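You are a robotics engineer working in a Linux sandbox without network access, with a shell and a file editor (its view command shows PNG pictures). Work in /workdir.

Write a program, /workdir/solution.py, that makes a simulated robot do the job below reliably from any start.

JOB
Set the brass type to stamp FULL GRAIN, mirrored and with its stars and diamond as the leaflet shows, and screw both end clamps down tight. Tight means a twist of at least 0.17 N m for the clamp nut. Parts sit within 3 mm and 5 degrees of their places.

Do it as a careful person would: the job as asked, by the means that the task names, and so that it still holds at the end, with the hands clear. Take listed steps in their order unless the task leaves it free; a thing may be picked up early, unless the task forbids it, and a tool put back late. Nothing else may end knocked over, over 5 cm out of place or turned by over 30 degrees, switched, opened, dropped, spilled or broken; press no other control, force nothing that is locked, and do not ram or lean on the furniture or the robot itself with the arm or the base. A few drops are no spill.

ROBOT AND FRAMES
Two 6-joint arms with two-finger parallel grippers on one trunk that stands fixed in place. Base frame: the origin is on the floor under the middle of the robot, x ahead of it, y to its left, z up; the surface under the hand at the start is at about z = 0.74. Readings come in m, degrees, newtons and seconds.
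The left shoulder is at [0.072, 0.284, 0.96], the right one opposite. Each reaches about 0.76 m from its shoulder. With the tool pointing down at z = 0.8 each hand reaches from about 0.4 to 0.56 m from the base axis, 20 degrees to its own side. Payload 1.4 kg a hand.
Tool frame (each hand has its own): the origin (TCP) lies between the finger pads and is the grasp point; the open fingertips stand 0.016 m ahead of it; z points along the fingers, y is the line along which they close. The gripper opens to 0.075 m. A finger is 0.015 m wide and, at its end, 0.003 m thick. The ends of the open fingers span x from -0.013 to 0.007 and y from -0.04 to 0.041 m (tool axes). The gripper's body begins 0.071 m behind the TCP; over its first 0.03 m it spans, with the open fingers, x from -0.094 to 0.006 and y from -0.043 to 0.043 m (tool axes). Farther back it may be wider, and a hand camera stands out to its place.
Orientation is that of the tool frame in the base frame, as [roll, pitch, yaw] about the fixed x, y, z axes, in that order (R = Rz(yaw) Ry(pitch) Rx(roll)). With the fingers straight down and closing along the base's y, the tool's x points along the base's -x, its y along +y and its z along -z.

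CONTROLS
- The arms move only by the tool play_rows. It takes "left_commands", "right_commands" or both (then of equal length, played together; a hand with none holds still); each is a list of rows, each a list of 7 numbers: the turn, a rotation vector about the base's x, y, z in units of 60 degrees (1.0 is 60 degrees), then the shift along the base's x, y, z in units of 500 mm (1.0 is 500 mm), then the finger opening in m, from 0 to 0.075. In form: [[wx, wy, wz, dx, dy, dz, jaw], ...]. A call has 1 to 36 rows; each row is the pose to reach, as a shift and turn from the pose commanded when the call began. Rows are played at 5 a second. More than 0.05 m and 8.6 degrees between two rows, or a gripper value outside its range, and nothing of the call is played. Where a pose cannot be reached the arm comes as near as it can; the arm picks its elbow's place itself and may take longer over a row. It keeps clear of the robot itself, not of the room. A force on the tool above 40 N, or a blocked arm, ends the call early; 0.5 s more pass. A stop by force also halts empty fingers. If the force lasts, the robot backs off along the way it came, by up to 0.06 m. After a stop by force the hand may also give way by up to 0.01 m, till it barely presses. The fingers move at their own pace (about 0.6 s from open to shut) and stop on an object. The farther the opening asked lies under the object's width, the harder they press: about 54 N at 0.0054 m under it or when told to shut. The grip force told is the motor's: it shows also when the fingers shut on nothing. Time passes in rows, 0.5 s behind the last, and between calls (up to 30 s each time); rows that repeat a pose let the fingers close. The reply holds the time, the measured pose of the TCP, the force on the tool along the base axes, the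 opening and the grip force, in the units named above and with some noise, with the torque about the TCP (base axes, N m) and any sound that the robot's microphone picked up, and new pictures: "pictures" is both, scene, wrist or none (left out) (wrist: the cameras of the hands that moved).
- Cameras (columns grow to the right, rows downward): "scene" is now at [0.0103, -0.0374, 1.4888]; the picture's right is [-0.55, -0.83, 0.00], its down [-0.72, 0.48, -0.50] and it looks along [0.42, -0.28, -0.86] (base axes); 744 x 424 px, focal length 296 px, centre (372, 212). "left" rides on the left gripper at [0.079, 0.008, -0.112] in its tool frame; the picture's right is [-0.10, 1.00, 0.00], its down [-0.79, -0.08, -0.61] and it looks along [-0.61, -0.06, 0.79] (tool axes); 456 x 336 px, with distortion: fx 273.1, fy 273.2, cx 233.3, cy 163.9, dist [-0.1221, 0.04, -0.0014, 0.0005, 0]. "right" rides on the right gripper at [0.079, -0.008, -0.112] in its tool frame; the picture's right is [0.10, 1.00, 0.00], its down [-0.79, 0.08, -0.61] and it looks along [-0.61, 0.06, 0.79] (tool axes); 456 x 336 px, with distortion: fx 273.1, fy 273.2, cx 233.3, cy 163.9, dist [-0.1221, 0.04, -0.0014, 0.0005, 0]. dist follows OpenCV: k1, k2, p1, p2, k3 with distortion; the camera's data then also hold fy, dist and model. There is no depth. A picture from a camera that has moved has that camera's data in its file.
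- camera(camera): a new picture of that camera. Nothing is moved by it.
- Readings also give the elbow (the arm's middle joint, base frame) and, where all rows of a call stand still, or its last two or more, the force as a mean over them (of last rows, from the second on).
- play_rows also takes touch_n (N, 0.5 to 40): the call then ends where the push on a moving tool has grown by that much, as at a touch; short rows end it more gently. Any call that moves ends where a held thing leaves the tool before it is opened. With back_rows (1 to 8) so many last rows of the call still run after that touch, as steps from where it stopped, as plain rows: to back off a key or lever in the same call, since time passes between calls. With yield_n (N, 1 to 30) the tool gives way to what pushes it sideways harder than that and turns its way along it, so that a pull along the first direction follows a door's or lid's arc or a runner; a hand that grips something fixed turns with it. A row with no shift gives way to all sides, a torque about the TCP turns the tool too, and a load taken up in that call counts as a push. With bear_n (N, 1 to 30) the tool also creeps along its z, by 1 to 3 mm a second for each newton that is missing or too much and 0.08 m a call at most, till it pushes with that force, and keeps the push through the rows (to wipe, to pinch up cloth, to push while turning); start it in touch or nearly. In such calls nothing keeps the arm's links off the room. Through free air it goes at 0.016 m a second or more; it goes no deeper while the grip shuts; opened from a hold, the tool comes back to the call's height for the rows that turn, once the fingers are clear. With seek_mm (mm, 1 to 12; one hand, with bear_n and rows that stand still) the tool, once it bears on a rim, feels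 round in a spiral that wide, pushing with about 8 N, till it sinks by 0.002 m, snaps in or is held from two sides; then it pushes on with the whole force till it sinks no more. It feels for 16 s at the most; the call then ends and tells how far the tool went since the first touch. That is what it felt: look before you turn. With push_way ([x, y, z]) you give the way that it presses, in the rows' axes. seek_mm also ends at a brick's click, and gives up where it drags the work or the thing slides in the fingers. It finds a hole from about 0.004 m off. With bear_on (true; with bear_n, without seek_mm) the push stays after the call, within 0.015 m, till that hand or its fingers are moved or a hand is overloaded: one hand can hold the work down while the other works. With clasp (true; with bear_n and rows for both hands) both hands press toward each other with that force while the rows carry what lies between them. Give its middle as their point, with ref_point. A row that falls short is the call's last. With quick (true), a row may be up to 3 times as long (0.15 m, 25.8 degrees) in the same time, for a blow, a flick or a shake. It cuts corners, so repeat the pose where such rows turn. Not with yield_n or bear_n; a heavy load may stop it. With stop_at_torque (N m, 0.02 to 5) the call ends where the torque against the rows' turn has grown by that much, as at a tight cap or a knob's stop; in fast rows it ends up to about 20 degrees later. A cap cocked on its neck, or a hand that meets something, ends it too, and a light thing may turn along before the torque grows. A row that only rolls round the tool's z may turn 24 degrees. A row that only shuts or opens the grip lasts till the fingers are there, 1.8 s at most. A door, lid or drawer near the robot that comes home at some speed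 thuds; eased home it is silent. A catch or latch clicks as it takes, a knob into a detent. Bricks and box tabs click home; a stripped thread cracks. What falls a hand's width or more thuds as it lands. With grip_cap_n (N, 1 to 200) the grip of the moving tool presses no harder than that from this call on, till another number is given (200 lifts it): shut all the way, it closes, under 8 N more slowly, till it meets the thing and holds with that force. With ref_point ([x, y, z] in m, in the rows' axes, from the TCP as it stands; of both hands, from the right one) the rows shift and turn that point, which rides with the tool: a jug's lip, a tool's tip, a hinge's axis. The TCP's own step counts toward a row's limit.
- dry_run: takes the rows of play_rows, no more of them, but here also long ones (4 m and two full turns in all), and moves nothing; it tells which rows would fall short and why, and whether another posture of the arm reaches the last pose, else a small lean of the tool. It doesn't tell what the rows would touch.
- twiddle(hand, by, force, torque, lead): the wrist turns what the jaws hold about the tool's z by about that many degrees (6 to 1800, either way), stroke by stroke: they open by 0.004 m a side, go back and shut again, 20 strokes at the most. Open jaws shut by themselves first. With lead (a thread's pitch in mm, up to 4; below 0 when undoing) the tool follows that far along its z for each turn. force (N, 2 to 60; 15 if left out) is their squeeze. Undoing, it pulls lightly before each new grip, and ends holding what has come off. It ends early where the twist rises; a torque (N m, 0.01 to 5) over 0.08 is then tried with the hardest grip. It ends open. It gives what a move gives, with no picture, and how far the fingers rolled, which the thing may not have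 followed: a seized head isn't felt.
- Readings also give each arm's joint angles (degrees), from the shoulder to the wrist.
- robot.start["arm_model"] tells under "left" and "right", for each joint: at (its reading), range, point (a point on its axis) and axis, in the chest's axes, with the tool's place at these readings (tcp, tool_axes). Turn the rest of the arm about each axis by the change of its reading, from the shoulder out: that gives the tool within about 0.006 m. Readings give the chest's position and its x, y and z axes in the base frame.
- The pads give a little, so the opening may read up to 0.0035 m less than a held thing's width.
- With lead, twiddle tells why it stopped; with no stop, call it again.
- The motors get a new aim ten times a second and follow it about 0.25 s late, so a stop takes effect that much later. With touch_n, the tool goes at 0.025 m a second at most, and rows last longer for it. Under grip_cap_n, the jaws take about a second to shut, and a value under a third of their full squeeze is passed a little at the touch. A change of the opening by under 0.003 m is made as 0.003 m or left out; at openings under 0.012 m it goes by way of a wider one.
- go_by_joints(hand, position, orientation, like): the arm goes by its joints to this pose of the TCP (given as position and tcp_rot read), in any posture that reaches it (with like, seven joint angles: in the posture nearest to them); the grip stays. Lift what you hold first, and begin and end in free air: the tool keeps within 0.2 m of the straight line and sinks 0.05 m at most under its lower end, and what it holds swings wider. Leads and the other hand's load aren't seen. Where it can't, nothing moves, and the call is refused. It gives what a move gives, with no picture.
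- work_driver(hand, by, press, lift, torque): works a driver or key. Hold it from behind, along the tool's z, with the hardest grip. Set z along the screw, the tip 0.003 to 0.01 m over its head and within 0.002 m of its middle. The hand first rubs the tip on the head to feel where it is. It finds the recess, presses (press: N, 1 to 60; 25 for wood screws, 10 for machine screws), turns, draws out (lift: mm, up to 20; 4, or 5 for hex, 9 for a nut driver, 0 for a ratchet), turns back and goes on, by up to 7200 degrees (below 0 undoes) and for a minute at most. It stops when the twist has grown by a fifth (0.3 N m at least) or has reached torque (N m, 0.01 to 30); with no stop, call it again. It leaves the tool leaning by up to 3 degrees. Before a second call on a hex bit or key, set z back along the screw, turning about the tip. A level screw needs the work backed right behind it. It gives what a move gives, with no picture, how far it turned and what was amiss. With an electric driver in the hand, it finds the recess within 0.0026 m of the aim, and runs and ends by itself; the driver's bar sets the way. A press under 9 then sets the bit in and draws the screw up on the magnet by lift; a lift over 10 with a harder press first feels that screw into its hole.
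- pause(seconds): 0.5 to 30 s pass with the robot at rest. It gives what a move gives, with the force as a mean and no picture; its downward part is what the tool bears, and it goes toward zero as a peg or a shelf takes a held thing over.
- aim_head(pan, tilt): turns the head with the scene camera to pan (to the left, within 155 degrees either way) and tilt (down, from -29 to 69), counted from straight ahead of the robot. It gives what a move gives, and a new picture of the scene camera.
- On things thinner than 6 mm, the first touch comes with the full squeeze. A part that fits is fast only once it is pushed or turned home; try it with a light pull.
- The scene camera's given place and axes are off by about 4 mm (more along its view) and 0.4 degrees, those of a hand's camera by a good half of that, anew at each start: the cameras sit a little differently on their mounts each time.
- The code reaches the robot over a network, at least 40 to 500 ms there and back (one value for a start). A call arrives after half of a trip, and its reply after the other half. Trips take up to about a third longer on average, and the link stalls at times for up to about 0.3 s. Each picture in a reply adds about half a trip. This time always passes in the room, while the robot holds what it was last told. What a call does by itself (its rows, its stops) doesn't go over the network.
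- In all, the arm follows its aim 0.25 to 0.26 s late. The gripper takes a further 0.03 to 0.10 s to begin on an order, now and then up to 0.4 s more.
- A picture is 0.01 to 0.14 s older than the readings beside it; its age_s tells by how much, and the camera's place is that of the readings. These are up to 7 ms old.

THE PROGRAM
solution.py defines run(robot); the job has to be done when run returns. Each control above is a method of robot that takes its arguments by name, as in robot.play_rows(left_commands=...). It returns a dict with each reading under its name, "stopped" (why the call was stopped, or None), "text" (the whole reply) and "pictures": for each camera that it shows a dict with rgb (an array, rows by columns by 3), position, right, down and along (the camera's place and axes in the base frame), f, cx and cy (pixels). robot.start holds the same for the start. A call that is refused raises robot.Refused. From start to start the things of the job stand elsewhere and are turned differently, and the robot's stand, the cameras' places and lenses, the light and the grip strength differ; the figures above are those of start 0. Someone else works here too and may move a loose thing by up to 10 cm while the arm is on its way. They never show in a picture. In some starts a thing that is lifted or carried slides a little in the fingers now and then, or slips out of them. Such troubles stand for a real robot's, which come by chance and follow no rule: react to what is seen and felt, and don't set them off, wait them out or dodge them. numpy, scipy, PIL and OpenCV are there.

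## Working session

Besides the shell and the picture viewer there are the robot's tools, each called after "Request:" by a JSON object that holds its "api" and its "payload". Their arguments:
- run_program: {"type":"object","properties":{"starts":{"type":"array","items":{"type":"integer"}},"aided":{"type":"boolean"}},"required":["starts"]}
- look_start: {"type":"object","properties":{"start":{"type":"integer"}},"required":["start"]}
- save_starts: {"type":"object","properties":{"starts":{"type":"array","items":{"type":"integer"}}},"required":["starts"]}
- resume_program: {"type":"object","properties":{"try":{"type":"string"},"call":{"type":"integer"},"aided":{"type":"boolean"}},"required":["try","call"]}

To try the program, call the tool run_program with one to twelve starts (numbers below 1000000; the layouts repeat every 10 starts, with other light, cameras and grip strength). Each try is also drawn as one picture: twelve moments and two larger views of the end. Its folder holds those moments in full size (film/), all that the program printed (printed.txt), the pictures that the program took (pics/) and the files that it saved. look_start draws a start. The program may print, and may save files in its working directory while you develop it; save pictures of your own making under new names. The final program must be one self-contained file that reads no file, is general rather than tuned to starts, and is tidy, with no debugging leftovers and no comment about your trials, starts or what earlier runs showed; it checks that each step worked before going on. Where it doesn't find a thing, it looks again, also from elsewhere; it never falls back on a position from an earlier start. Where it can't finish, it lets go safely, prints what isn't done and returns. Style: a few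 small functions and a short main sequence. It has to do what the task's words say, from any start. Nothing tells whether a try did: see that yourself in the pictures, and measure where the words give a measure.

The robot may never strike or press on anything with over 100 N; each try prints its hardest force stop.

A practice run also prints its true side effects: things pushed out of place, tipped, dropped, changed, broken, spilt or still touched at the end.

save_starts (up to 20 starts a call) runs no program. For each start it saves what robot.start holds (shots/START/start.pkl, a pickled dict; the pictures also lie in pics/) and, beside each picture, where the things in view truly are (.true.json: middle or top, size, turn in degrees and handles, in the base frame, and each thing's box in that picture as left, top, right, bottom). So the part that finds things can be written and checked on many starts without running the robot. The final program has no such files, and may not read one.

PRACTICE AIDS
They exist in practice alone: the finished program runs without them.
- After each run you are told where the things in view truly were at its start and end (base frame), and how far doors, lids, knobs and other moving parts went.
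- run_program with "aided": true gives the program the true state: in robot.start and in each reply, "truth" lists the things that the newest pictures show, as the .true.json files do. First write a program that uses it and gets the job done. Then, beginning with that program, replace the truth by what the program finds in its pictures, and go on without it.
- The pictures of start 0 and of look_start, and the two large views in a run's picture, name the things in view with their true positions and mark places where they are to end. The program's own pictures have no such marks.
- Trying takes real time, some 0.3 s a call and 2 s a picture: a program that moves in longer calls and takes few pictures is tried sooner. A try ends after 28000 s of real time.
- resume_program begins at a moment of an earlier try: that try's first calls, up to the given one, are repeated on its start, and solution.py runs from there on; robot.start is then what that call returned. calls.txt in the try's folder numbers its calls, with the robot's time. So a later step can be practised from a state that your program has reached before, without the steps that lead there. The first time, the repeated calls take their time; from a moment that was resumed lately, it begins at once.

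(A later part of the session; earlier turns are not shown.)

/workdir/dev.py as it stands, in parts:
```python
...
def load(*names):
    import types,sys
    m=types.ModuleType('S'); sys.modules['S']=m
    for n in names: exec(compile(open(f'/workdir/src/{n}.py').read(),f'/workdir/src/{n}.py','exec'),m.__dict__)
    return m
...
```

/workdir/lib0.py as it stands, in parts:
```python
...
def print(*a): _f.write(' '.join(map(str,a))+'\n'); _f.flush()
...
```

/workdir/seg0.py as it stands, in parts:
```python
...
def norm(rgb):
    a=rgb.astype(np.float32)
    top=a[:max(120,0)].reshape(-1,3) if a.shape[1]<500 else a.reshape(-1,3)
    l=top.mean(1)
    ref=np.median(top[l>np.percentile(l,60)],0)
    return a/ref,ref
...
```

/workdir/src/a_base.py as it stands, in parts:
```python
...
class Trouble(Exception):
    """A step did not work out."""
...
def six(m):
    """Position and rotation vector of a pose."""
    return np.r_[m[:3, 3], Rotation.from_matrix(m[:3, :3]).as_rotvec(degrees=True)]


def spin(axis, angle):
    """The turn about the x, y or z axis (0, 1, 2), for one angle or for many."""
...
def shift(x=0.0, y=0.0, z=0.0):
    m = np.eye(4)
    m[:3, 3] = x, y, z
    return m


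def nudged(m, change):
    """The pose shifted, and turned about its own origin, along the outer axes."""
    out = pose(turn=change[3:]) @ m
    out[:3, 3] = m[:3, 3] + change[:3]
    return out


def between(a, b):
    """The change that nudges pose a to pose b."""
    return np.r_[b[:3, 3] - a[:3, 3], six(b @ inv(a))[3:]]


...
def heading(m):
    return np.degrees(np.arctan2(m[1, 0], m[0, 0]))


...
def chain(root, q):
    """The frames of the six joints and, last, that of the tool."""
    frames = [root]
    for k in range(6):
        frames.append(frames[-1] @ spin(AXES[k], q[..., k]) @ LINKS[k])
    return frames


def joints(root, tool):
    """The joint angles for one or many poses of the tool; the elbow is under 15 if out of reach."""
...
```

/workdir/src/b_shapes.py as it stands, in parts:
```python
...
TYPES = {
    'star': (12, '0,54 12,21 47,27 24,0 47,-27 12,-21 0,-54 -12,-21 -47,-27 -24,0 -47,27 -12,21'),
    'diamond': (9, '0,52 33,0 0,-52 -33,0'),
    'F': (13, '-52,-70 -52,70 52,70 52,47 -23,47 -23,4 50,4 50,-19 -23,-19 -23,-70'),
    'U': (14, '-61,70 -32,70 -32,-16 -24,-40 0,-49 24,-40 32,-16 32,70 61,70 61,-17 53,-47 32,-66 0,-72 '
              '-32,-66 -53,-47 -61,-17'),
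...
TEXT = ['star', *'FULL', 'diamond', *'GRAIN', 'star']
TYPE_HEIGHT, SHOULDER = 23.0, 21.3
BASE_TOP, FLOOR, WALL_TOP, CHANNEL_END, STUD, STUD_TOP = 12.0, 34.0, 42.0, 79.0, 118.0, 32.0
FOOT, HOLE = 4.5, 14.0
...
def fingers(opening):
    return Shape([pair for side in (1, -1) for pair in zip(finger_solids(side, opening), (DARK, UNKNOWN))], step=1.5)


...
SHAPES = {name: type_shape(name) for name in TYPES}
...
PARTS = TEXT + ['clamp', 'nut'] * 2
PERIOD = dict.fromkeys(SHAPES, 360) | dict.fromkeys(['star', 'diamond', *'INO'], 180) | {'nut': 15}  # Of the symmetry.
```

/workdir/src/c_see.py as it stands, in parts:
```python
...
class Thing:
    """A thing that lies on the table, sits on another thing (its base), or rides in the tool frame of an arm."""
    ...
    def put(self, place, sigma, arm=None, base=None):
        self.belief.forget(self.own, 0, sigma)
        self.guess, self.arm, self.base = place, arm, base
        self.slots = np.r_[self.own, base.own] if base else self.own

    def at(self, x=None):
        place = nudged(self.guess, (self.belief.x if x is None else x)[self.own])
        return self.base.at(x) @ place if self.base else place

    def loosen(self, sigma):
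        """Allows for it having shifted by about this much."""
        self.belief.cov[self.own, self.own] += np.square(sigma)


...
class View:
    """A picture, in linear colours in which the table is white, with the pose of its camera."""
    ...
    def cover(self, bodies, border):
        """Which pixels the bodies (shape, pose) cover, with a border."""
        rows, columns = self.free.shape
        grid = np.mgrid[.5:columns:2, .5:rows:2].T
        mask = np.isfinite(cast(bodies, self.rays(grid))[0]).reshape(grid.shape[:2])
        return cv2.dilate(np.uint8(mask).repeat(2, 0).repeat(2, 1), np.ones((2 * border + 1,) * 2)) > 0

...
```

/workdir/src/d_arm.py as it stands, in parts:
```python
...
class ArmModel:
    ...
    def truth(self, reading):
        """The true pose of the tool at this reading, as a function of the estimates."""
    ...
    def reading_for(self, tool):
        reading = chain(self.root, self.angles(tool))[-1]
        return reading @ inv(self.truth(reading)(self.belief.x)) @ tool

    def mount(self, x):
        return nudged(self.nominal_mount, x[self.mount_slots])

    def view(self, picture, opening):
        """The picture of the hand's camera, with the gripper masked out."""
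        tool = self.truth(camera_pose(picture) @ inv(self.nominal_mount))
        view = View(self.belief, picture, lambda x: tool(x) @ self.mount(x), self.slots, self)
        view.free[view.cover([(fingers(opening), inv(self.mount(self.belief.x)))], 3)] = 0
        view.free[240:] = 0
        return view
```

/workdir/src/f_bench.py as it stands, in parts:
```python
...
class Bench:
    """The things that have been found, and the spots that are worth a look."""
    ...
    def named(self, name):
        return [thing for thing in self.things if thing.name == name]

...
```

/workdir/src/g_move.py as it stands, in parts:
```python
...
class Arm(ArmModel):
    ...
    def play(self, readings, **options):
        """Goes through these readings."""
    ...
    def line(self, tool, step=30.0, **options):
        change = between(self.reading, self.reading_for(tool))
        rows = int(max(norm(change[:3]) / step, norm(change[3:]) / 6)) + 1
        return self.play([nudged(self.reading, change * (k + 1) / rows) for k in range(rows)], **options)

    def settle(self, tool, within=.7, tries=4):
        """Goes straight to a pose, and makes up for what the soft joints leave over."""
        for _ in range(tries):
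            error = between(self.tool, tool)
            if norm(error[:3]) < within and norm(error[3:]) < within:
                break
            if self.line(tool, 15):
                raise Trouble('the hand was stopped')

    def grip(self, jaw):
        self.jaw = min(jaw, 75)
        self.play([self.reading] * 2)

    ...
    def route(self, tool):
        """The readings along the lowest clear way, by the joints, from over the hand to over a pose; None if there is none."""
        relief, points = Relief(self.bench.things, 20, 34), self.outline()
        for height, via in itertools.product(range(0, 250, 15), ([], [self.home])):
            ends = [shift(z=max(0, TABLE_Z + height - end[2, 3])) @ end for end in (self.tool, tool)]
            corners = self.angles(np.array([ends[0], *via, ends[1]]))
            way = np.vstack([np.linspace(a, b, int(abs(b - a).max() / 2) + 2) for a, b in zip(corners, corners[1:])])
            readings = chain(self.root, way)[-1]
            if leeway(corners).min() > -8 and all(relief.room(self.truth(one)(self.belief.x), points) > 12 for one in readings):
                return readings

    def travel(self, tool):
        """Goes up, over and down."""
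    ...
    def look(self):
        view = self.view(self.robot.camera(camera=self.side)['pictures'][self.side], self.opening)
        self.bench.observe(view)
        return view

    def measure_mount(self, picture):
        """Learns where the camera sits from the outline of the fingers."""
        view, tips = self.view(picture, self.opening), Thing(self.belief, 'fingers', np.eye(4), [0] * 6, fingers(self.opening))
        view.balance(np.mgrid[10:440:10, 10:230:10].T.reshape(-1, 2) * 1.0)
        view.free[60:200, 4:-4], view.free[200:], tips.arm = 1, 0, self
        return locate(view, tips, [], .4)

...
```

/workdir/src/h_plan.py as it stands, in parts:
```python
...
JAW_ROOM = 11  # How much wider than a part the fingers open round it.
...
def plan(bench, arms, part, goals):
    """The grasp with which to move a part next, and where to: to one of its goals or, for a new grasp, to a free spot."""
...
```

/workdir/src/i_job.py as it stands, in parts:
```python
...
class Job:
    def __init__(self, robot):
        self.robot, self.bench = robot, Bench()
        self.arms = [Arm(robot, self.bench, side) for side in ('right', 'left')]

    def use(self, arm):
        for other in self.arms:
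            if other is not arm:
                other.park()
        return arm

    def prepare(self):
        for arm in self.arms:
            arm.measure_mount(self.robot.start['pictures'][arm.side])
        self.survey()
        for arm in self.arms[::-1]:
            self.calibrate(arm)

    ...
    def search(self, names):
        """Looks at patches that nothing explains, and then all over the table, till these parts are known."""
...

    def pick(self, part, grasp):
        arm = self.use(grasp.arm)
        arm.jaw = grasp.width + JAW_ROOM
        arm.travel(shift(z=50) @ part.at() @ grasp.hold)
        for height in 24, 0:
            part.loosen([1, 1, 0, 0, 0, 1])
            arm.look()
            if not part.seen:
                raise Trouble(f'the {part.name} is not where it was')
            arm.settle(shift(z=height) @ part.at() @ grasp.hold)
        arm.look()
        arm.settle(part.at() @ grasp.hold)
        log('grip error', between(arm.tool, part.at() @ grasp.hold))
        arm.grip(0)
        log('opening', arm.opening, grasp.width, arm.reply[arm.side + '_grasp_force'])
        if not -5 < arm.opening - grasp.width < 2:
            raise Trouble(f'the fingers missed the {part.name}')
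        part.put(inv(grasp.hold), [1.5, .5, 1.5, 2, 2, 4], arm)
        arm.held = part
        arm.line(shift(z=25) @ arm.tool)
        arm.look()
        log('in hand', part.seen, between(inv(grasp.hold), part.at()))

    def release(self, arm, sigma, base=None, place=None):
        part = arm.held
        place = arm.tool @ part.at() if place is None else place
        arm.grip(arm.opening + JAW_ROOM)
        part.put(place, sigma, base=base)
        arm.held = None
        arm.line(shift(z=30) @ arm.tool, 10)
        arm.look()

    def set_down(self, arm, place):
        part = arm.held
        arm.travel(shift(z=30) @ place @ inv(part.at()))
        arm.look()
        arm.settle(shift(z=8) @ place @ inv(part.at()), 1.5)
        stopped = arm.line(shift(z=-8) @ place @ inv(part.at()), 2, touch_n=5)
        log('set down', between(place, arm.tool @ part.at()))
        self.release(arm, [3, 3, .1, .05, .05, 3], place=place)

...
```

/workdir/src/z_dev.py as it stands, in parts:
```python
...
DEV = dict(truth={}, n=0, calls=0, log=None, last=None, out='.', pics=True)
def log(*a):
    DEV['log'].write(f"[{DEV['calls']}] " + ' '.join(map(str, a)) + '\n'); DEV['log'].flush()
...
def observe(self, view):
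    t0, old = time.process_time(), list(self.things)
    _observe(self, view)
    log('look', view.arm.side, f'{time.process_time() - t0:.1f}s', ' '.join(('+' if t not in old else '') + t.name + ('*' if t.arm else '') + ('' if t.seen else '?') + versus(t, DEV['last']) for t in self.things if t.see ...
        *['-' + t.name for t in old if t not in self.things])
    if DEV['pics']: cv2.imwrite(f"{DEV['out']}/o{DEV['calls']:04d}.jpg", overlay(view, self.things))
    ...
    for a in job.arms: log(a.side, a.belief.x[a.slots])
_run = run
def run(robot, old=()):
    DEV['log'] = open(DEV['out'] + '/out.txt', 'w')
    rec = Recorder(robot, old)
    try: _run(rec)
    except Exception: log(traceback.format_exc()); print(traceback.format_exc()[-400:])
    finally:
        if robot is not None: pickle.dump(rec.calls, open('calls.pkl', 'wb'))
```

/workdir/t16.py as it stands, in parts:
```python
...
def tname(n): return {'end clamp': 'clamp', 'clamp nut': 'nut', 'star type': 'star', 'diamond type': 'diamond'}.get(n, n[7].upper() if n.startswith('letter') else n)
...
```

```bash
cd /workdir && python3 - <<'EOF'
p='src/d_arm.py'; s=open(p).read()
old=s[s.index('    def view(self, picture'):]
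new='''    def view(self, picture, reading, opening):
        """The picture of the hand's camera, with the gripper masked out."""
        tool = self.truth(reading)
        view = View(self.belief, picture, lambda x: tool(x) @ self.mount(x), self.slots, self)
        view.free[view.cover([(fingers(opening), inv(self.mount(self.belief.x)))], 3)] = 0
        view.free[240:] = 0
        return view
'''
s=s.replace(old,new); open(p,'w').write(s)
p='src/g_move.py'; s=open(p).read()
s=s.replace("['pictures'][self.side], self.opening)","['pictures'][self.side], self.reading, self.opening)").replace("view, tips = self.view(picture, self.opening), Thing(","view = self.view(picture, self.reading, self.opening)\n        tips = Thing(")
old=s[s.index('    def settle'):s.index('    def grip')]
new='''    def settle(self, tool, within=1.2, tries=5):
        """Goes straight to a pose, and ends with a fading shiver that frees the joints from their friction."""
        for _ in range(tries):
            change = between(self.reading, self.reading_for(tool))
            if norm(change[:3]) < within and norm(change[3:]) < within:
                break
            rows = int(max(norm(change[:3]) / 8, norm(change[3:]) / 4)) + 3
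            way = [nudged(self.reading, change * (1 - np.cos(np.pi * (k + 1) / rows)) / 2) for k in range(rows)]
            shiver = np.outer(np.linspace(1, 0, 11) * (-1) ** np.arange(11), (.12, .6, -.6, .75, .75, .75))
            if self.play([*way, *chain(self.root, joints(self.root, way[-1]) + shiver)[-1]], **self.guard):
                raise Trouble('the hand was stopped')

'''
new=new.replace(", **self.guard","")
s=s.replace(old,new); open(p,'w').write(s)

p='src/i_job.py'; s=open(p).read()
s=s[:s.index('    def pick')]
s=s.replace("        self.robot, self.bench = robot, Bench()\n","        self.robot, self.bench, self.placed = robot, Bench(), []\n")
s+='''    def pick(self, part, grasp):
        arm = self.use(grasp.arm)
        arm.jaw = grasp.width + JAW_ROOM
        arm.travel(shift(z=50) @ part.at() @ grasp.hold)
        for height, within in (24, 2.5), (0, 1.5), (0, 1.5):
            part.loosen([.5, .5, 0, 0, 0, .5])
            arm.look()
            if part.seen is False:
                raise Trouble(f'the {part.name} is not where it was')
            arm.settle(shift(z=height) @ part.at() @ grasp.hold, within)
        miss = between(inv(grasp.hold), inv(arm.tool) @ part.at())
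        arm.grip(0)
        log('grip error', miss, 'opening', arm.opening, grasp.width)
        if not -5 < arm.opening - grasp.width < 2:
            raise Trouble(f'the fingers missed the {part.name}')
        skew = 8 if 5 < heading(grasp.hold @ spin(2, 90)) % 90 < 85 else 1
        part.put(nudged(inv(grasp.hold), miss * (1, 0, 1, 0, 1, 0)), [.6, .4, .6, skew, 1.5, skew], arm)
        arm.held, before = part, part.at()
        arm.line(shift(z=25) @ arm.tool, 10)
        arm.look()
        log('in hand', part.seen, between(before, part.at()))

    def release(self, arm, sigma, base=None, place=None):
        part = arm.held
        arm.grip(arm.opening + JAW_ROOM)
        part.put(place, sigma, base=base)
        arm.held = None
        arm.line(shift(z=30) @ arm.tool, 8)
        arm.look()

    def set_down(self, arm, place):
        part = arm.held
        arm.travel(shift(z=30) @ place @ inv(part.at()))
        arm.look()
        arm.line(shift(z=10) @ place @ inv(part.at()), 8)
        arm.line(shift(z=-8) @ place @ inv(part.at()), 2, touch_n=5)
        log('set down', between(place, arm.tool @ part.at()))
        self.release(arm, [3, 3, .1, .05, .05, 3], place=place)

    def offset(self, arm, goal):
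        return between(goal, inv(self.bench.holder.at()) @ arm.tool @ arm.held.at())

    def tool_for(self, arm, goal):
        return self.bench.holder.at() @ goal @ inv(arm.held.at())

    def align(self, arm, goal, within=(1.2, .6, 2, 1, 1, 1)):
        """Brings the held part to a pose in the holder's frame, by sight."""
        for _ in range(6):
            arm.look()
            error = self.offset(arm, goal)
            log('align', error)
            if (abs(error) < within).all():
                return
            arm.settle(self.tool_for(arm, goal), .3, 1)

    def lower(self, arm, goal, reach):
        """Lowers the held part till it touches, and feels for the way in if that is too early."""
        arm.line(self.tool_for(arm, shift(z=-3) @ goal), 1.5, touch_n=4)
        log('down', self.offset(arm, goal), arm.reply[arm.side + '_contact_force'])
        if self.offset(arm, goal)[2] > 3:
            arm.play([arm.reading] * 2, bear_n=6, seek_mm=reach, push_way=[0, 0, -1])
            log('seek', self.offset(arm, goal), arm.reply[arm.side + '_contact_force'], arm.reply['text'].split('tilt')[-1])
        arm.look()
        log('down', self.offset(arm, goal))
        return self.offset(arm, goal)[2] < 3

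    def hover(self, arm, goal):
        arm.travel(self.tool_for(arm, shift(z=25) @ goal))
        arm.held.loosen([.3, .1, .3, .3, 1, .3])
        arm.look()
        arm.settle(self.tool_for(arm, shift(z=3) @ goal), tries=1)
        self.align(arm, goal)

    def seat_type(self, arm, goal):
        part, holder, beside = arm.held, self.bench.holder, shift(-4.5) @ goal
        self.hover(arm, shift(z=13) @ beside)
        if not self.lower(arm, beside, 3):
            raise Trouble('blocked')
        for _ in range(5):
            error = self.offset(arm, goal)
            log('slide', error, arm.reply[arm.side + '_contact_force'])
            if error[0] > -.6:
                break
            arm.line(shift(*holder.at()[:3, 0] * -.8 * error[0]) @ arm.tool, .8)
        self.release(arm, [1.5, .3, .2, .5, .5, 1], holder, goal)
        log('placed', part.seen, between(goal, inv(holder.at()) @ part.at()))

    def seat_clamp(self, arm, goal):
        part, holder, above = arm.held, self.bench.holder, shift(z=STUD_TOP - BASE_TOP + 4) @ goal
        self.hover(arm, above @ shift(7))
        arm.line(self.tool_for(arm, above @ shift(1)), 1)
        self.align(arm, above, (.7, .7, 2, 1, 1, 1))
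        if not self.lower(arm, goal, 3):
            raise Trouble('blocked')
        self.release(arm, [1, .5, .2, .3, .3, 1], holder, goal)
        log('placed', part.seen, between(goal, inv(holder.at()) @ part.at()))

    def screw_nut(self, arm, goal):
        raise Trouble('nut')

    def fetch(self, name, goal):
        """Gets a part into a hand, held so that it can go to its goal."""
        holder = self.bench.holder
        for _ in range(4):
            part = [part for part in self.bench.named(name) if not part.base][0]
            goals = [holder.at() @ goal @ spin(2, turn) for turn in range(0, 360, PERIOD[name])]
            grasp, place, final = plan(self.bench, self.arms, part, goals)
            log('PLAN', name, grasp.arm.side, f'merit {grasp.merit:.2f} width {grasp.width}', 'tilt', round(np.degrees(np.arccos(-grasp.hold[2, 2]))), grasp.hold[:3, 3], 'final' if final else six(inv(holder.at()) @ place))
            if final:
                goal = inv(holder.at()) @ place
            self.pick(part, grasp)
            if final:
                return grasp.arm, goal
            self.set_down(grasp.arm, place)


def steps():
    """The parts in their order, with their places in the holder's frame and what to do there."""
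    edge = sum(TYPES[name][0] for name in TEXT) / 2
    for name in TEXT:
        yield name, shift(edge - TYPES[name][0] / 2, 0, FLOOR), Job.seat_type
        edge -= TYPES[name][0]
    for end in 0, 180:
        yield 'clamp', spin(2, end) @ shift(STUD - HOLE, 0, BASE_TOP), Job.seat_clamp
    for end in 0, 180:
        yield 'nut', spin(2, end) @ shift(STUD, 0, BASE_TOP + FOOT), Job.screw_nut


def run(robot):
    job = Job(robot)
    if not restore(job):
        job.prepare()
        job.search(PARTS)
    for name, goal, fasten in list(steps())[len(job.placed):]:
        checkpoint(job)
        fasten(job, *job.fetch(name, goal))
        job.placed.append(name)
'''
open(p,'w').write(s)
p='src/z_dev.py'; s=open(p).read()
s=s.replace("_run = run\n",'''RESUME = None
def checkpoint(job):
    B = job.bench
    things = [dict(vars(t), belief=None, shape=None, arm=t.arm and t.arm.side, base=bool(t.base)) for t in B.things]
    arms = [{k: v for k, v in vars(a).items() if k not in ('belief', 'robot', 'bench', 'reply', 'held')} for a in job.arms]
    pickle.dump((B.belief.x, B.belief.cov, B.hints, things, arms, job.placed, DEV['calls']), open(f"{DEV['out']}/ck{len(job.placed)}.pkl", 'wb'))
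    log('CHECKPOINT', len(job.placed))
def restore(job):
    if not RESUME: return False
    B = job.bench
    B.belief.x, B.belief.cov, B.hints, things, arms, job.placed, DEV['calls'] = pickle.load(open(f'/workdir/runs/{RESUME[0]}/ck{RESUME[1]}.pkl', 'rb'))
    B.things = []
    for d in things:
        t = Thing.__new__(Thing); vars(t).update(d); t.belief, t.shape = B.belief, SHAPES[t.name]; B.things.append(t)
    B.holder = B.named('holder')[0]
    for t in B.things: t.base = B.holder if t.base else None
    for a, d in zip(job.arms, arms): vars(a).update(d)
    return True
_run = run
''')
s=s.replace("if t.seen is not None),","if t.seen is not None and (t.seen is False or t not in old or t.arm or t.name == 'holder' or DEV.get('all'))),")
s=s.replace("log(traceback.format_exc()); print(traceback.format_exc()[-400:])","log(traceback.format_exc()[-700:]); print(traceback.format_exc()[-100:])")
open(p,'w').write(s)
EOF
cat > mk.sh <<'EOF'
#!/bin/bash
# mk.sh [run checkpoint] : builds the practice version of solution.py
cd /workdir/src; cat a_base.py b_shapes.py c_see.py d_arm.py e_find.py f_bench.py g_move.py h_plan.py i_job.py z_dev.py > ../solution.py
if [ -n "$1" ]; then echo "RESUME = ('$1', $2)" >> ../solution.py; grep "CHECKPOINT $2\$" ../runs/$1/out.txt; fi
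python3 -m py_compile ../solution.py
EOF
./mk.sh
```

```text
(no output)
```

Request:
{"api": "run_program", "payload": {"starts": [1], "aided": true}}

```text
start 1: the program ran to its end; ended at 317 s after 144 calls; force stops 0; side effects: none; picture: runs/022_start1/film.png
truly, at the start (base frame, m): star type middle [0.559, 0.121, 0.752], turned 118.0 degrees; letter f type middle [0.428, -0.053, 0.752], turned 165.0 degrees; letter u type middle [0.369, -0.027, 0.752], turned -67.0 degrees; letter l type middle [0.479, -0.405, 0.752], turned 83.0 degrees; letter l type middle [0.624, -0.21, 0.752], turned 116.0 degrees; diamond type middle [0.603, -0.175, 0.752], turned 95.0 degrees; letter g type middle [0.409, -0.403, 0.752], turned -113.0 degrees; letter r type middle [0.388, 0.117, 0.752], turned 91.0 degrees; letter a type middle [0.37, 0.048, 0.752], turned -52.0 degrees; letter i type middle [0.281, -0.154, 0.752], turned 62.0 degrees; letter n type middle [0.571, 0.009, 0.752], turned 63.0 degrees; star type middle [0.551, -0.079, 0.752], turned 126.0 degrees; end clamp middle [0.36, 0.261, 0.757], turned -14.0 degrees; end clamp middle [0.625, -0.045, 0.757], turned -169.0 degrees; clamp nut middle [0.448, 0.222, 0.751], turned -60.0 degrees; clamp nut middle [0.626, -0.124, 0.751], turned -42.0 degrees
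truly, at the end (base frame, m): star type middle [0.559, 0.121, 0.752], turned 118.0 degrees; letter f type middle [0.47, -0.026, 0.786], turned -91.0 degrees; letter u type middle [0.35, -0.399, 0.747], turned -12.0 degrees; letter l type middle [0.479, -0.405, 0.752], turned 83.0 degrees; letter l type middle [0.624, -0.21, 0.752], turned 116.0 degrees; diamond type middle [0.603, -0.175, 0.752], turned 95.0 degrees; letter g type middle [0.409, -0.403, 0.752], turned -113.0 degrees; letter r type middle [0.388, 0.117, 0.752], turned 91.0 degrees; letter a type middle [0.37, 0.048, 0.752], turned -52.0 degrees; letter i type middle [0.281, -0.154, 0.752], turned 62.0 degrees; letter n type middle [0.571, 0.009, 0.752], turned 63.0 degrees; star type middle [0.47, -0.041, 0.786], turned 90.0 degrees; end clamp middle [0.36, 0.261, 0.757], turned -14.0 degrees; end clamp middle [0.625, -0.045, 0.757], turned -169.0 degrees; clamp nut middle [0.448, 0.222, 0.751], turned -60.0 degrees; clamp nut middle [0.626, -0.124, 0.751], turned -42.0 degrees
aise Trouble('the hand was stopped on its way')
<run_path>.Trouble: the hand was stopped on its way
```

```bash
cd /workdir && awk '/PLAN/{p=1} p' runs/022_start1/out.txt | grep -v 'look [a-z]* [0-9.]*s holder\( [a-zA-Z]*\*\)\? *$' | grep -v 'changed by as much'| cut -c1-200 | head -120
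```

```text
[40] PLAN star left merit 0.73 width 20 tilt 36 [ 4.62 -0.   28.92] final
[52] grip error [-0.96  0.72 -0.73 -0.17 -0.12  0.02] opening 18.700000000000003 20
[54] in hand True [ 0.72 -0.01 -0.32 -0.04  1.46  0.26]
[57] look left 0.6s holder star*?
[59] align [-0.5   0.86  3.2   0.09 -0.16 -0.03]
[61] align [ 0.21  2.17  2.75  0.15 -0.54 -0.13]
[63] align [-1.63 -1.11 -2.2  -0.17  0.09  0.18]
[65] align [-0.01  0.93  0.88  0.03 -0.2   0.13]
[67] align [ 0.82  0.07 -0.37  0.16 -0.44  0.14]
[68] down [ 0.01  0.29 10.47  0.07 -0.34  0.16] [-2.4, 1.4, -0.7]
[69] seek [-1.4   2.12 -1.31  0.4  -3.52 -1.7 ] [-4.1, 0.3, 4.9] : [-16.7, 62.8]
[70] look left 1.3s holder board? diamond?(0.6,-1.5,1) star*? +U(3.1,3.3,3) -nut -U
[70] down [-1.23  0.64 -0.3   0.58 -3.53 -1.61]
[70] slide [-5.73  0.64 -0.3   0.58 -3.53 -1.61] [-4.1, 0.3, 4.9]
[71] slide [-3.53 -0.96 -0.36  0.25 -3.23 -1.09] [-3.8, 2.2, 8.2]
[72] slide [-3.09 -1.45 -0.79 -0.11 -2.55 -0.85] [-5.0, 4.2, 9.1]
[73] slide [-2.41 -1.81 -0.85 -0.12 -2.34 -0.65] [-5.8, 4.9, 11.0]
[74] slide [-1.93 -1.7  -1.21 -0.44 -2.16 -0.3 ] [-5.2, 6.6, 13.4]
[78] look left 1.1s holder +U(0.9,-1.3,0) -U
[78] placed True [-0.93  0.2   0.06  0.15  0.07  0.55]
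[78] CHECKPOINT 1
[78] PLAN F left merit 0.93 width 20 tilt 24 [10.47 -0.   21.86] [  25.   -150.     -0.31    0.1     0.05 -149.85]
[88] look left 1.5s holder +U(0.9,-1.1,-1) -U
[89] grip error [ 0.99 -0.38 -0.17 -0.13  0.18 -0.09] opening 19.0 20
[91] in hand True [ 0.05 -0.13 -0.01  0.1   0.88 -0.14]
[97] set down [-0.4  -0.16 -0.21  0.14  0.21 -0.16]
[100] PLAN F right merit 0.64 width 20 tilt 4 [-3.77  0.   28.46] final
[107] look right 0.8s holder +A(1.5,-1.1,-0) -A
[110] grip error [-0.01  0.1   0.28  0.15 -0.21 -0.01] opening 18.700000000000003 20
[112] in hand True [-0.21 -0.12  0.19  0.02  0.44 -0.31]
[117] look right 0.5s holder star?(1.5,-1.4,1) F*
[117] align [ 1.38 -1.03 -0.48 -0.57 -0.42  0.36]
[119] look right 0.4s holder star?(1.5,-1.4,1) F*
[119] align [ 0.05  0.22  1.14 -0.08 -0.11  0.16]
[120] down [ 0.81 -0.25 10.79 -0.17 -0.21  0.07] [-1.0, 0.2, -1.8]
[121] seek [-1.04 -1.76 -2.55  0.59 -1.3  -0.78] [-3.1, -4.1, 5.2] : [-16.7, 62.8]
[122] look right 0.4s holder star?(1.6,-1.5,1) F* star?(1.9,-0.6,1)
[122] down [ 0.57 -0.06 -1.97  0.62 -1.44 -0.79]
[122] slide [-3.93 -0.06 -1.97  0.62 -1.44 -0.79] [-3.1, -4.1, 5.2]
[123] slide [-3.    0.72 -1.87  0.9  -1.14 -0.51] [2.2, 2.0, 7.4]
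[124] slide [-2.16  0.9  -1.87  1.1  -0.94 -0.52] [3.5, 2.7, 7.9]
[125] slide [-1.52  1.37 -1.87  1.19 -0.73 -0.42] [3.6, 2.9, 8.6]
[126] slide [-1.35  1.36 -1.88  1.28 -0.53 -0.43] [2.3, 3.8, 7.2]
[130] look right 0.4s holder star?(1.5,-1.5,1)
[130] placed True [-2.45  0.1   0.03 -0.17 -0.5  -0.7 ]
[130] CHECKPOINT 2
[130] PLAN U right merit 0.68 width 20 tilt 8 [-3.71  0.   27.33] final
[139] grip error [-0.26  1.38 -0.49 -0.08 -0.06  0.19] opening 18.700000000000003 20
[141] look right 0.3s holder R?(1.0,-0.6,-0) U*
[141] in hand True [-0.   -0.03 -0.18 -0.02  0.31 -0.36]
[144]   STOPPED play_rows stopped in row 4 (right hand): the held thing left the tool; the commanded pose is now the measured one
[144] Traceback (most recent call last):
  File "solution.py", line 1333, in run
    try: _run(rec)
         ~~~~^^^^^
  File "solution.py", line 1251, in run
    fasten(job, *job.fetch(name, goal))
    ~~~~~~^^^^^^^^^^^^^^^^^^^^^^^^^^^^^
  File "solution.py", line 1191, in seat_type
    self.hover(arm, shift(z=13) @ beside)
    ~~~~~~~~~~^^^^^^^^^^^^^^^^^^^^^^^^^^^
  File "solution.py", line 1183, in hover
    arm.travel(self.tool_for(arm, shift(z=25) @ goal))
    ~~~~~~~~~~^^^^^^^^^^^^^^^^^^^^^^^^^^^^^^^^^^^^^^^^
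  File "solution.py", line 889, in travel
    raise Trouble('the hand was stopped on its way')
<run_path>.Trouble: the hand was stopped on its way
```

```bash
cd /workdir && python3 - <<'EOF'
p='src/g_move.py'; s=open(p).read()
s=s.replace("for height, via in itertools.product(range(0, 250, 15), ([], [self.home])):","for via, height in itertools.product(([], [self.home]), range(0, 250, 10)):")
open(p,'w').write(s)
EOF
cat > src/x_exp.py <<'EOF'
def tr(name):
    t = [t for t in DEV['last'] if tname(t['name']) == name and t['foot_top_z'][0] > .745]
    return [(np.int32(np.round(np.multiply(t['centre'], 1000))).tolist(), t['foot_top_z'], t['yaw'], t['tilt']) for t in t]
def F(arm): return arm.reply[arm.side + '_contact_force']
def exp(self, arm, goal):
    H = self.bench.holder; name = arm.held.name
    base = np.eye(4); base[:3, :3] = goal[:3, :3]
    for what, x, y, z in ('wall', 30, 6, 44), ('wall', 30, -6, 44), ('stud', -118, 0, 34), ('base', -100, 0, 14):
        g = shift(x, y, z) @ base
        self.hover(arm, shift(z=6) @ g)
        arm.play([arm.reading] * 8, bear_n=3, push_way=[0, 0, -1]); arm.look()
        log('EXP', what, six(inv(H.at()) @ arm.tool @ arm.held.at()), F(arm), tr(name))
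        arm.line(shift(z=12) @ arm.tool, 4)
    for dy in 0, 1.2, -1.2, 0, 2.2, -2.2:
        g = shift(20, 0, FLOOR) @ base
        self.hover(arm, shift(0, dy, 13) @ g)
        arm.play([arm.reading] * 8, bear_n=3, push_way=[0, 0, -1])
        log('EXP bear', dy, self.offset(arm, g), F(arm))
        if self.offset(arm, g)[2] > 3:
            t0 = arm.reply['time']
            arm.play([arm.reading] * 2, bear_n=3, seek_mm=3, push_way=[0, 0, -1])
            log('EXP seek', self.offset(arm, g), F(arm), round(arm.reply['time'] - t0), arm.reply['text'].split('tilt')[-1][16:])
        arm.play([arm.reading] * 5, yield_n=1)
        log('EXP relax', self.offset(arm, g), F(arm), arm.reply['text'].split('tilt')[-1][16:])
        arm.line(shift(z=2) @ arm.tool, 1)
        log('EXP lift', self.offset(arm, g), F(arm))
        arm.line(shift(*H.at()[:3, 0] * 5) @ arm.tool, .8)
        arm.look()
        log('EXP slide', self.offset(arm, g), F(arm), tr(name))
        arm.line(shift(z=15) @ arm.tool, 4)
    raise Trouble('end')
Job.seat_type = exp
EOF
./mk.sh 022_start1 1; cat src/x_exp.py >> solution.py
```

```text
[78] CHECKPOINT 1
```

Request:
{"api": "resume_program", "payload": {"try": "022_start1", "call": 78, "aided": true}}

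```text
start 1: the program ran to its end; ended at 241 s after 34 calls; force stops 0; side effects: ty is still touched; picture: runs/023_start1/film.png
truly, at the start (base frame, m): star type middle [0.559, 0.121, 0.752], turned 118.0 degrees; letter f type middle [0.428, -0.053, 0.752], turned 165.0 degrees; letter u type middle [0.369, -0.027, 0.752], turned -67.0 degrees; letter l type middle [0.479, -0.405, 0.752], turned 83.0 degrees; letter l type middle [0.624, -0.21, 0.752], turned 116.0 degrees; diamond type middle [0.603, -0.175, 0.752], turned 95.0 degrees; letter g type middle [0.409, -0.403, 0.752], turned -113.0 degrees; letter r type middle [0.388, 0.117, 0.752], turned 91.0 degrees; letter a type middle [0.37, 0.048, 0.752], turned -52.0 degrees; letter i type middle [0.281, -0.154, 0.752], turned 62.0 degrees; letter n type middle [0.571, 0.009, 0.752], turned 63.0 degrees; star type middle [0.551, -0.079, 0.752], turned 126.0 degrees; end clamp middle [0.36, 0.261, 0.757], turned -14.0 degrees; end clamp middle [0.625, -0.045, 0.757], turned -169.0 degrees; clamp nut middle [0.448, 0.222, 0.751], turned -60.0 degrees; clamp nut middle [0.626, -0.124, 0.751], turned -42.0 degrees
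truly, at the end (base frame, m): star type middle [0.559, 0.121, 0.752], turned 118.0 degrees; letter f type middle [0.317, 0.005, 0.774], turned 120.0 degrees; letter u type middle [0.369, -0.027, 0.752], turned -67.0 degrees; letter l type middle [0.479, -0.405, 0.752], turned 83.0 degrees; diamond type middle [0.603, -0.175, 0.752], turned 95.0 degrees; letter r type middle [0.388, 0.117, 0.752], turned 91.0 degrees; letter a type middle [0.37, 0.048, 0.752], turned -52.0 degrees; letter i type middle [0.281, -0.154, 0.752], turned 62.0 degrees; letter n type middle [0.571, 0.009, 0.752], turned 63.0 degrees; star type middle [0.47, -0.041, 0.786], turned 90.0 degrees; end clamp middle [0.36, 0.261, 0.757], turned -14.0 degrees; end clamp middle [0.625, -0.045, 0.757], turned -169.0 degrees; clamp nut middle [0.448, 0.222, 0.751], turned -60.0 degrees; clamp nut middle [0.626, -0.124, 0.751], turned -42.0 degrees; letter o type middle [0.438, -0.184, 0.761], turned -90.0 degrees; type board middle [0.5, -0.215, 0.746], turned -90.0 degrees
884, in travel
    raise Trouble('there is no clear way')
<run_path>.Trouble: there is no clear way
```

```bash
cd /workdir && grep -A1 'EXP\|STOP\|Trouble' runs/023_start1/out.txt | grep -v 'look\|^--' | cut -c1-260
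```

```text
[97]   STOPPED play_rows stopped in row 7 (left hand): the force on the tool changed by as much as was asked; the commanded pose now lies on the row's line, as far along as the tool got
[97] set down [-0.67  0.07 -0.53  0.12  0.02 -0.24]
    raise Trouble('there is no clear way')
<run_path>.Trouble: there is no clear way
```

```bash
cd /workdir && sed -i "s/('wall', 30, 6, 44), ('wall', 30, -6, 44), ('stud', -118, 0, 34), ('base', -100, 0, 14)/('wall', 52, -6, 44), ('stud', 118, 0, 34), ('base', 133, 0, 14)/; s/g = shift(20, 0, FLOOR)/g = shift(48, 0, FLOOR)/" src/x_exp.py; ./mk.sh 022_start1 1; cat src/x_exp.py >> solution.py
```

```text
[78] CHECKPOINT 1
```

Request:
{"api": "resume_program", "payload": {"try": "022_start1", "call": 78, "aided": true}}

```text
start 1: the program ran to its end; ended at 542 s after 183 calls; force stops 0; side effects: ty is still touched; picture: runs/024_start1/film.png
truly, at the start (base frame, m): star type middle [0.559, 0.121, 0.752], turned 118.0 degrees; letter f type middle [0.428, -0.053, 0.752], turned 165.0 degrees; letter u type middle [0.369, -0.027, 0.752], turned -67.0 degrees; letter l type middle [0.479, -0.405, 0.752], turned 83.0 degrees; letter l type middle [0.624, -0.21, 0.752], turned 116.0 degrees; diamond type middle [0.603, -0.175, 0.752], turned 95.0 degrees; letter g type middle [0.409, -0.403, 0.752], turned -113.0 degrees; letter r type middle [0.388, 0.117, 0.752], turned 91.0 degrees; letter a type middle [0.37, 0.048, 0.752], turned -52.0 degrees; letter i type middle [0.281, -0.154, 0.752], turned 62.0 degrees; letter n type middle [0.571, 0.009, 0.752], turned 63.0 degrees; star type middle [0.551, -0.079, 0.752], turned 126.0 degrees; end clamp middle [0.36, 0.261, 0.757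], turned -14.0 degrees; end clamp middle [0.625, -0.045, 0.757], turned -169.0 degrees; clamp nut middle [0.448, 0.222, 0.751], turned -60.0 degrees; clamp nut middle [0.626, -0.124, 0.751], turned -42.0 degrees
truly, at the end (base frame, m): star type middle [0.559, 0.121, 0.752], turned 118.0 degrees; letter f type middle [0.467, -0.026, 0.797], turned -90.0 degrees; letter u type middle [0.369, -0.027, 0.752], turned -67.0 degrees; letter l type middle [0.479, -0.405, 0.752], turned 83.0 degrees; diamond type middle [0.603, -0.175, 0.752], turned 95.0 degrees; letter g type middle [0.409, -0.403, 0.752], turned -113.0 degrees; letter r type middle [0.388, 0.117, 0.752], turned 91.0 degrees; letter a type middle [0.37, 0.048, 0.752], turned -52.0 degrees; letter i type middle [0.281, -0.154, 0.752], turned 62.0 degrees; letter n type middle [0.571, 0.009, 0.752], turned 63.0 degrees; star type middle [0.47, -0.041, 0.786], turned 90.0 degrees; end clamp middle [0.36, 0.261, 0.757], turned -14.0 degrees; end clamp middle [0.625, -0.045, 0.757], turned -169.0 degrees; clamp nut middle [0.448, 0.222, 0.751], turned -60.0 degrees; clamp nut middle [0.626, -0.124, 0.751], turned -42.0 degrees; letter o type middle [0.438, -0.184, 0.761], turned -90.0 degrees
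^^^^^^^^^^
  File "solution.py", line 1368, in exp
    raise Trouble('end')
<run_path>.Trouble: end
```

```bash
cd /workdir && grep 'EXP\|STOP\|Trouble' runs/024_start1/out.txt | grep -v 'look\|^--' | cut -c1-260
```

```text
[96]   STOPPED play_rows stopped in row 7 (left hand): the force on the tool changed by as much as was asked; the commanded pose now lies on the row's line, as far along as the tool got
[121] EXP wall [52.04 -5.65 41.52  0.1  -0.17 -0.21] [2.4, 1.3, 1.4] [([464, -23, 795], [0.783, 0.806], -90.0, 0)]
[134] EXP stud [118.03   0.09  33.54   0.09   0.24   0.08] [-0.7, -0.2, 3.7] [([470, -88, 786], [0.774, 0.797], -90.0, 0)]
[149] EXP base [132.68   0.09  11.9    0.06   0.     0.03] [0.8, -0.3, 0.9] [([470, -103, 765], [0.753, 0.776], -90.0, 0)]
[164] EXP bear 0 [-0.12 -0.58  1.99  0.02 -0.16  0.04] [-5.8, -4.3, -0.4]
[165] EXP relax [-0.18 -0.29  2.29  0.02 -0.06  0.04] [-2.2, -1.6, -1.0] 
[166] EXP lift [-0.29 -0.5   3.    0.02 -0.06  0.04] [-1.5, -1.7, -0.8]
[168] EXP slide [ 3.08 -0.5   0.59  0.09 -0.12  0.04] [2.5, 1.5, -0.2] [([470, -22, 788], [0.776, 0.799], -90.0, 0)]
[177] EXP bear 1.2 [ 0.97 -0.26  0.95 -0.17 -0.2  -0.13] [2.9, 1.8, -0.9]
[178] EXP relax [ 1.06 -0.41  0.95 -0.27 -0.2  -0.12] [2.4, 1.3, 0.3] 
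[179] EXP lift [ 1.08  0.43  2.47 -0.08 -0.1  -0.23] [-2.1, -1.8, -1.6]
[181] EXP slide [ 4.97 -0.48  0.96 -0.28 -0.32 -0.28] [4.8, 4.6, -1.2] [([470, -24, 788], [0.777, 0.8], -91.0, 0)]
[196] EXP bear -1.2 [-0.04 -0.72  1.78  0.21  0.09  0.02] [4.2, 2.7, -0.4]
[197] EXP relax [ 0.18 -0.91  1.19  0.21  0.09  0.02] [1.8, 2.3, 0.0] 
[198] EXP lift [-0.32 -0.61  4.79  0.22  0.08  0.12] [-3.8, -2.3, -0.2]
[200] EXP slide [ 3.98 -0.57  1.41  0.31  0.02  0.05] [1.5, 1.9, -2.1] [([470, -23, 789], [0.777, 0.801], -90.0, 1)]
[218] EXP bear 0 [ 0.62  0.16  3.15  0.02 -0.06 -0.08] [1.3, 0.9, 0.1]
[219] EXP seek [ 2.    0.73 -3.26 -0.16  0.24 -0.76] [3.4, 4.2, 5.1] 18 
[220] EXP relax [ 1.91  0.69 -3.35 -0.07  0.24 -0.57] [3.5, 2.9, 5.3] 
[221] EXP lift [ 1.9   0.78 -2.84 -0.06  0.24 -0.57] [1.0, 1.6, 3.0]
[223] EXP slide [ 1.83  0.14 -2.13  0.01  0.9  -0.47] [2.2, 5.2, 4.6] [([470, -21, 786], [0.774, 0.798], -91.0, 1)]
[232] EXP bear 2.2 [-0.25  0.35  4.49 -0.25 -0.13  0.15] [-2.5, -2.0, 0.2]
[233] EXP seek [ 0.53  0.5  -3.04 -0.17  0.56  0.54] [3.0, 3.5, 6.0] 18 
[234] EXP relax [ 0.58  0.28 -3.02  0.04  0.46  0.23] [4.1, 4.6, 5.4] 
[235] EXP lift [ 0.58  0.28 -3.02  0.04  0.46  0.23] [1.5, 1.3, 3.7]
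[237] EXP slide [ 1.39  0.17 -2.19  0.19  0.83  0.07] [2.4, 5.4, 3.9] [([470, -21, 786], [0.774, 0.798], -90.0, 1)]
[255] EXP bear -2.2 [-0.82 -0.86  4.22  0.41  0.11  0.09] [1.8, 1.7, 0.3]
[256] EXP seek [ 0.55  0.09 -2.79  0.83  0.31 -0.45] [4.6, 3.9, 5.3] 18 
[257] EXP relax [ 0.46 -0.34 -3.08  0.73  0.31 -0.14] [1.8, 1.3, 3.9] 
[258] EXP lift [ 1.4  -0.39 -2.85  0.63  0.21 -0.14] [-3.4, -2.3, -0.4]
[260] EXP slide [ 2.13 -0.36 -2.36  0.89  0.67  0.  ] [3.5, 3.6, 3.1] [([470, -21, 786], [0.774, 0.798], -90.0, 1)]
    raise Trouble('end')
<run_path>.Trouble: end
```

```bash
cd /workdir && sed -i 's/= 12.0, 34.0, 42.0, 79.0, 118.0, 32.0/= 12.0, 34.0, 42.0, 79.0, 118.0, 33.5/' src/b_shapes.py && python3 - <<'EOF'
p='src/i_job.py'; s=open(p).read()
old=s[s.index('    def lower'):s.index('    def hover')]
new='''    def lower(self, arm, goal):
        """Lowers the held part till it bears, and feels for the way in if that is too early."""
        arm.bear(3, 10 + int(self.offset(arm, goal)[2] / 3))
        log('down', self.offset(arm, goal), arm.reply[arm.side + '_contact_force'])
        if self.offset(arm, goal)[2] > 4:
            arm.bear(3, 2, seek_mm=3)
            log('seek', self.offset(arm, goal), arm.reply[arm.side + '_contact_force'], arm.reply['text'].split('tilt')[-1])
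        if self.offset(arm, goal)[2] > 4:
            raise Trouble(f'the {arm.held.name} does not go down into its place')

'''
s=s.replace(old,new)
old=s[s.index('    def seat_type'):s.index('    def seat_clamp')]
new='''    def seat_type(self, arm, goal):
        part, holder, beside = arm.held, self.bench.holder, shift(-4.5) @ goal
        self.hover(arm, shift(z=13) @ beside)
        self.lower(arm, beside)
        floor = arm.tool[2, 3]
        for _ in range(8):
            error, lift = self.offset(arm, goal), np.clip(floor + 1.5 - arm.tool[2, 3], -1, 2)
            log('slide', error, arm.reply[arm.side + '_contact_force'])
            if error[0] > -.7:
                break
            push = -.9 * error[0] * (lift < 1)
            arm.line(shift(*holder.at()[:3, 0] * push + (0, 0, lift)) @ arm.tool, .8)
        self.release(arm, [1.5, .3, .2, .5, .5, 1], holder, goal)
        log('placed', part.seen, between(goal, inv(holder.at()) @ part.at()))

'''
s=s.replace(old,new)
s=s.replace('''        if not self.lower(arm, goal, 3):
            raise Trouble('blocked')
''','''        self.lower(arm, goal)
''').replace("within=(1.2, .6, 2, 1, 1, 1)","within=(1.5, 1, 2.5, 1.2, 1.2, 1.2)")
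s=s.replace("arm.line(shift(z=10) @ place @ inv(part.at()), 8)\n        arm.line(shift(z=-8) @ place @ inv(part.at()), 2, touch_n=5)","arm.line(shift(z=8) @ place @ inv(part.at()), 8)\n        arm.bear(3, 10)")
open(p,'w').write(s)
p='src/g_move.py'; s=open(p).read()
s=s.replace("    def grip(self","""    def bear(self, force, rows, **options):
        \"\"\"Sinks till the hand bears down with this force.\"\"\"
        if self.play([self.reading] * rows, bear_n=force, push_way=[0, 0, -1], **options):
            raise Trouble('the hand was stopped')

    def grip(self""")
open(p,'w').write(s)
EOF
./mk.sh; cat > lg.sh <<'EOF'
#!/bin/bash
# lg.sh run [from-pattern] : the log without routine looks
awk "/${2:-PLAN}/{p=1} p" /workdir/runs/$1*/out.txt | grep -v 'look [a-z]* [0-9.]*s *\(holder\)\?\( \?[a-zA-Z]*\*\)\? *$' | grep -v 'changed by as much' | cut -c1-${3:-170}
EOF
chmod +x lg.sh
```

```text
(no output)
```

Request:
{"api": "run_program", "payload": {"starts": [5], "aided": true}}

```text
start 5: the program ran to its end; ended at 294 s after 153 calls; force stops 0; side effects: none; picture: runs/025_start5/film.png
truly, at the start (base frame, m): star type middle [0.73, -0.314, 0.752], turned 74.0 degrees; letter f type middle [0.618, -0.285, 0.752], turned -20.0 degrees; letter u type middle [0.27, -0.109, 0.752], turned 11.0 degrees; letter l type middle [0.354, -0.109, 0.752], turned 88.0 degrees; diamond type middle [0.389, -0.007, 0.752], turned 54.0 degrees; letter g type middle [0.547, 0.012, 0.752], turned -124.0 degrees; letter r type middle [0.619, 0.003, 0.752], turned 175.0 degrees; letter a type middle [0.4, -0.073, 0.752], turned -89.0 degrees; letter i type middle [0.364, -0.229, 0.752], turned 123.0 degrees; letter n type middle [0.374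, -0.281, 0.752], turned 146.0 degrees; star type middle [0.623, -0.237, 0.752], turned 78.0 degrees; end clamp middle [0.463, 0.262, 0.757], turned 162.0 degrees; end clamp middle [0.591, 0.08, 0.757], turned -66.0 degrees; clamp nut middle [0.393, 0.079, 0.751], turned -24.0 degrees; clamp nut middle [0.318, -0.032, 0.751], turned 54.0 degrees; letter o type middle [0.438, -0.184, 0.761], turned -90.0 degrees
truly, at the end (base frame, m): star type middle [0.47, -0.041, 0.786], turned 89.0 degrees; letter f type middle [0.47, -0.027, 0.786], turned -90.0 degrees; letter u type middle [0.346, 0.03, 0.752], turned 136.0 degrees; letter l type middle [0.354, -0.109, 0.752], turned 88.0 degrees; letter l type middle [0.544, -0.336, 0.752], turned -155.0 degrees; diamond type middle [0.389, -0.007, 0.752], turned 54.0 degrees; letter g type middle [0.547, 0.012, 0.752], turned -124.0 degrees; letter r type middle [0.619, 0.003, 0.752], turned 175.0 degrees; letter a type middle [0.4, -0.073, 0.752], turned -89.0 degrees; letter i type middle [0.364, -0.229, 0.752], turned 123.0 degrees; letter n type middle [0.374, -0.281, 0.752], turned 146.0 degrees; star type middle [0.623, -0.237, 0.752], turned 78.0 degrees; end clamp middle [0.463, 0.262, 0.757], turned 162.0 degrees; end clamp middle [0.591, 0.08, 0.757], turned -66.0 degrees; clamp nut middle [0.393, 0.079, 0.751], turned -24.0 degrees; clamp nut middle [0.318, -0.032, 0.751], turned 54.0 degrees
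raise Trouble(f'the {part.name} is not where it was')
<run_path>.Trouble: the U is not where it was
```

```bash
cd /workdir && ./lg.sh 025 | grep -v 'align\|in hand True\|CHECK' | head -150
```

```text
[35] PLAN star right merit 0.05 width 23 tilt 52 [-5.1   5.1  20.09] [   0.   -125.     -0.1     0.01   -0.03  105.37]
[45] grip error [ 0.48  0.55 -0.92 -0.09 -0.12 -0.26] opening 21.8 23
[53] set down [ 2.87 -0.26  2.6  -0.41 -0.76 -0.23]
[56] PLAN star right merit 1.03 width 20 tilt 0 [ 1.    0.   28.15] final
[60] look right 0.9s holder +star(-0.8,0.4,-0) -star
[65] grip error [-0.96  0.19 -0.98  0.01 -0.13  0.18] opening 19.0 20
[67] look right 1.5s holder star?(0.1,1.6,-0)
[70] look right 0.5s holder -star
[72] look right 0.9s holder +G(-0.2,-0.5,1) -G
[77] down [-1.18  0.38 -1.04  0.26  0.16 -0.01] [0.6, -0.5, 3.5]
[77] slide [-5.68  0.38 -1.04  0.26  0.16 -0.01] [0.6, -0.5, 3.5]
[78] slide [-5.79  0.67 -0.53  0.26  0.16 -0.01] [3.3, 2.7, 2.7]
[79] slide [-3.82  1.52 -0.27  0.6   0.75 -0.22] [3.1, 5.7, 3.0]
[80] slide [ 0.05  1.33 -0.24  0.3   0.79 -0.21] [2.7, 3.7, 1.8]
[83] placed True [-0.  0. -0. -0. -0. -0.]
[83] PLAN F right merit 1.04 width 20 tilt 20 [-0.6   0.   21.07] [   0.   -125.     -0.34    0.07   -0.01 -134.75]
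[85] look right 0.8s +star(-1.0,-0.7,-1) -star
[89] look right 1.2s +L(-0.9,-0.4,-0) -L
[90] grip error [ 0.93  0.23  0.65 -0.15  0.35 -0.1 ] opening 19.0 20
[98] set down [ 0.42  0.12  0.18  0.12 -0.04  0.31]
[101] PLAN F right merit 1.03 width 20 tilt 4 [ 1.22 -0.   28.11] final
[109] look right 1.5s holder +L(-9.6,139.9,48) -F
[110] grip error [ 0.22  0.98 -0.63 -0.01  0.02  0.18] opening 19.0 20
[112] look right 0.9s holder L?(-9.6,139.8,48)
[116] look right 0.5s holder -L
[123] down [ 0.07 -0.55 -0.55  0.15 -0.08 -0.13] [-2.5, -1.9, 1.8]
[123] slide [-4.43 -0.55 -0.55  0.15 -0.08 -0.13] [-2.5, -1.9, 1.8]
[124] slide [-4.34 -0.45 -0.14  0.15 -0.08 -0.13] [-3.7, -1.8, 0.7]
[125] slide [-3.86 -0.07  0.17  0.15 -0.08 -0.13] [2.4, 1.7, -0.1]
[126] slide [-2.09  0.68  0.09  0.36  0.12 -0.25] [-2.8, -2.2, -0.1]
[127] slide [-1.22  1.26  0.31  0.36  0.12 -0.35] [3.2, 3.1, 1.3]
[128] slide [-0.35  0.85  0.53  0.35  0.12 -0.24] [3.3, 2.5, 0.0]
[131] placed True [ 0.  0.  0. -0.  0.  0.]
[131] PLAN U right merit 1.10 width 20 tilt 4 [ 3.69  0.   20.42] [   0.   -125.     -0.53    0.07   -0.   -134.72]
[138] look right 0.8s +U(-1.2,0.9,-0) -U
[139] grip error [ 0.17 -0.24  0.63  0.03 -0.12 -0.32] opening 19.0 20
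[141] look right 1.4s U?(-1.2,-0.1,-0)
[147] set down [ 0.81  0.72 -0.07 -0.17 -0.24  0.36]
[150] look right 1.6s holder +L(-7.7,139.8,-133)
[150] PLAN U right merit 1.10 width 20 tilt 4 [ 3.69  0.   20.42] [ -25.   -175.     -0.6     0.08   -0.   -134.72]
[153] look right 0.3s  -U
[153] Traceback (most recent call last):
  File "solution.py", line 1337, in run
    try: _run(rec)
         ~~~~^^^^^
  File "solution.py", line 1255, in run
    fasten(job, *job.fetch(name, goal))
                 ~~~~~~~~~^^^^^^^^^^^^
  File "solution.py", line 1230, in fetch
    self.pick(part, grasp)
    ~~~~~~~~~^^^^^^^^^^^^^
  File "solution.py", line 1129, in pick
    raise Trouble(f'the {part.name} is not where it was')
<run_path>.Trouble: the U is not where it was
```

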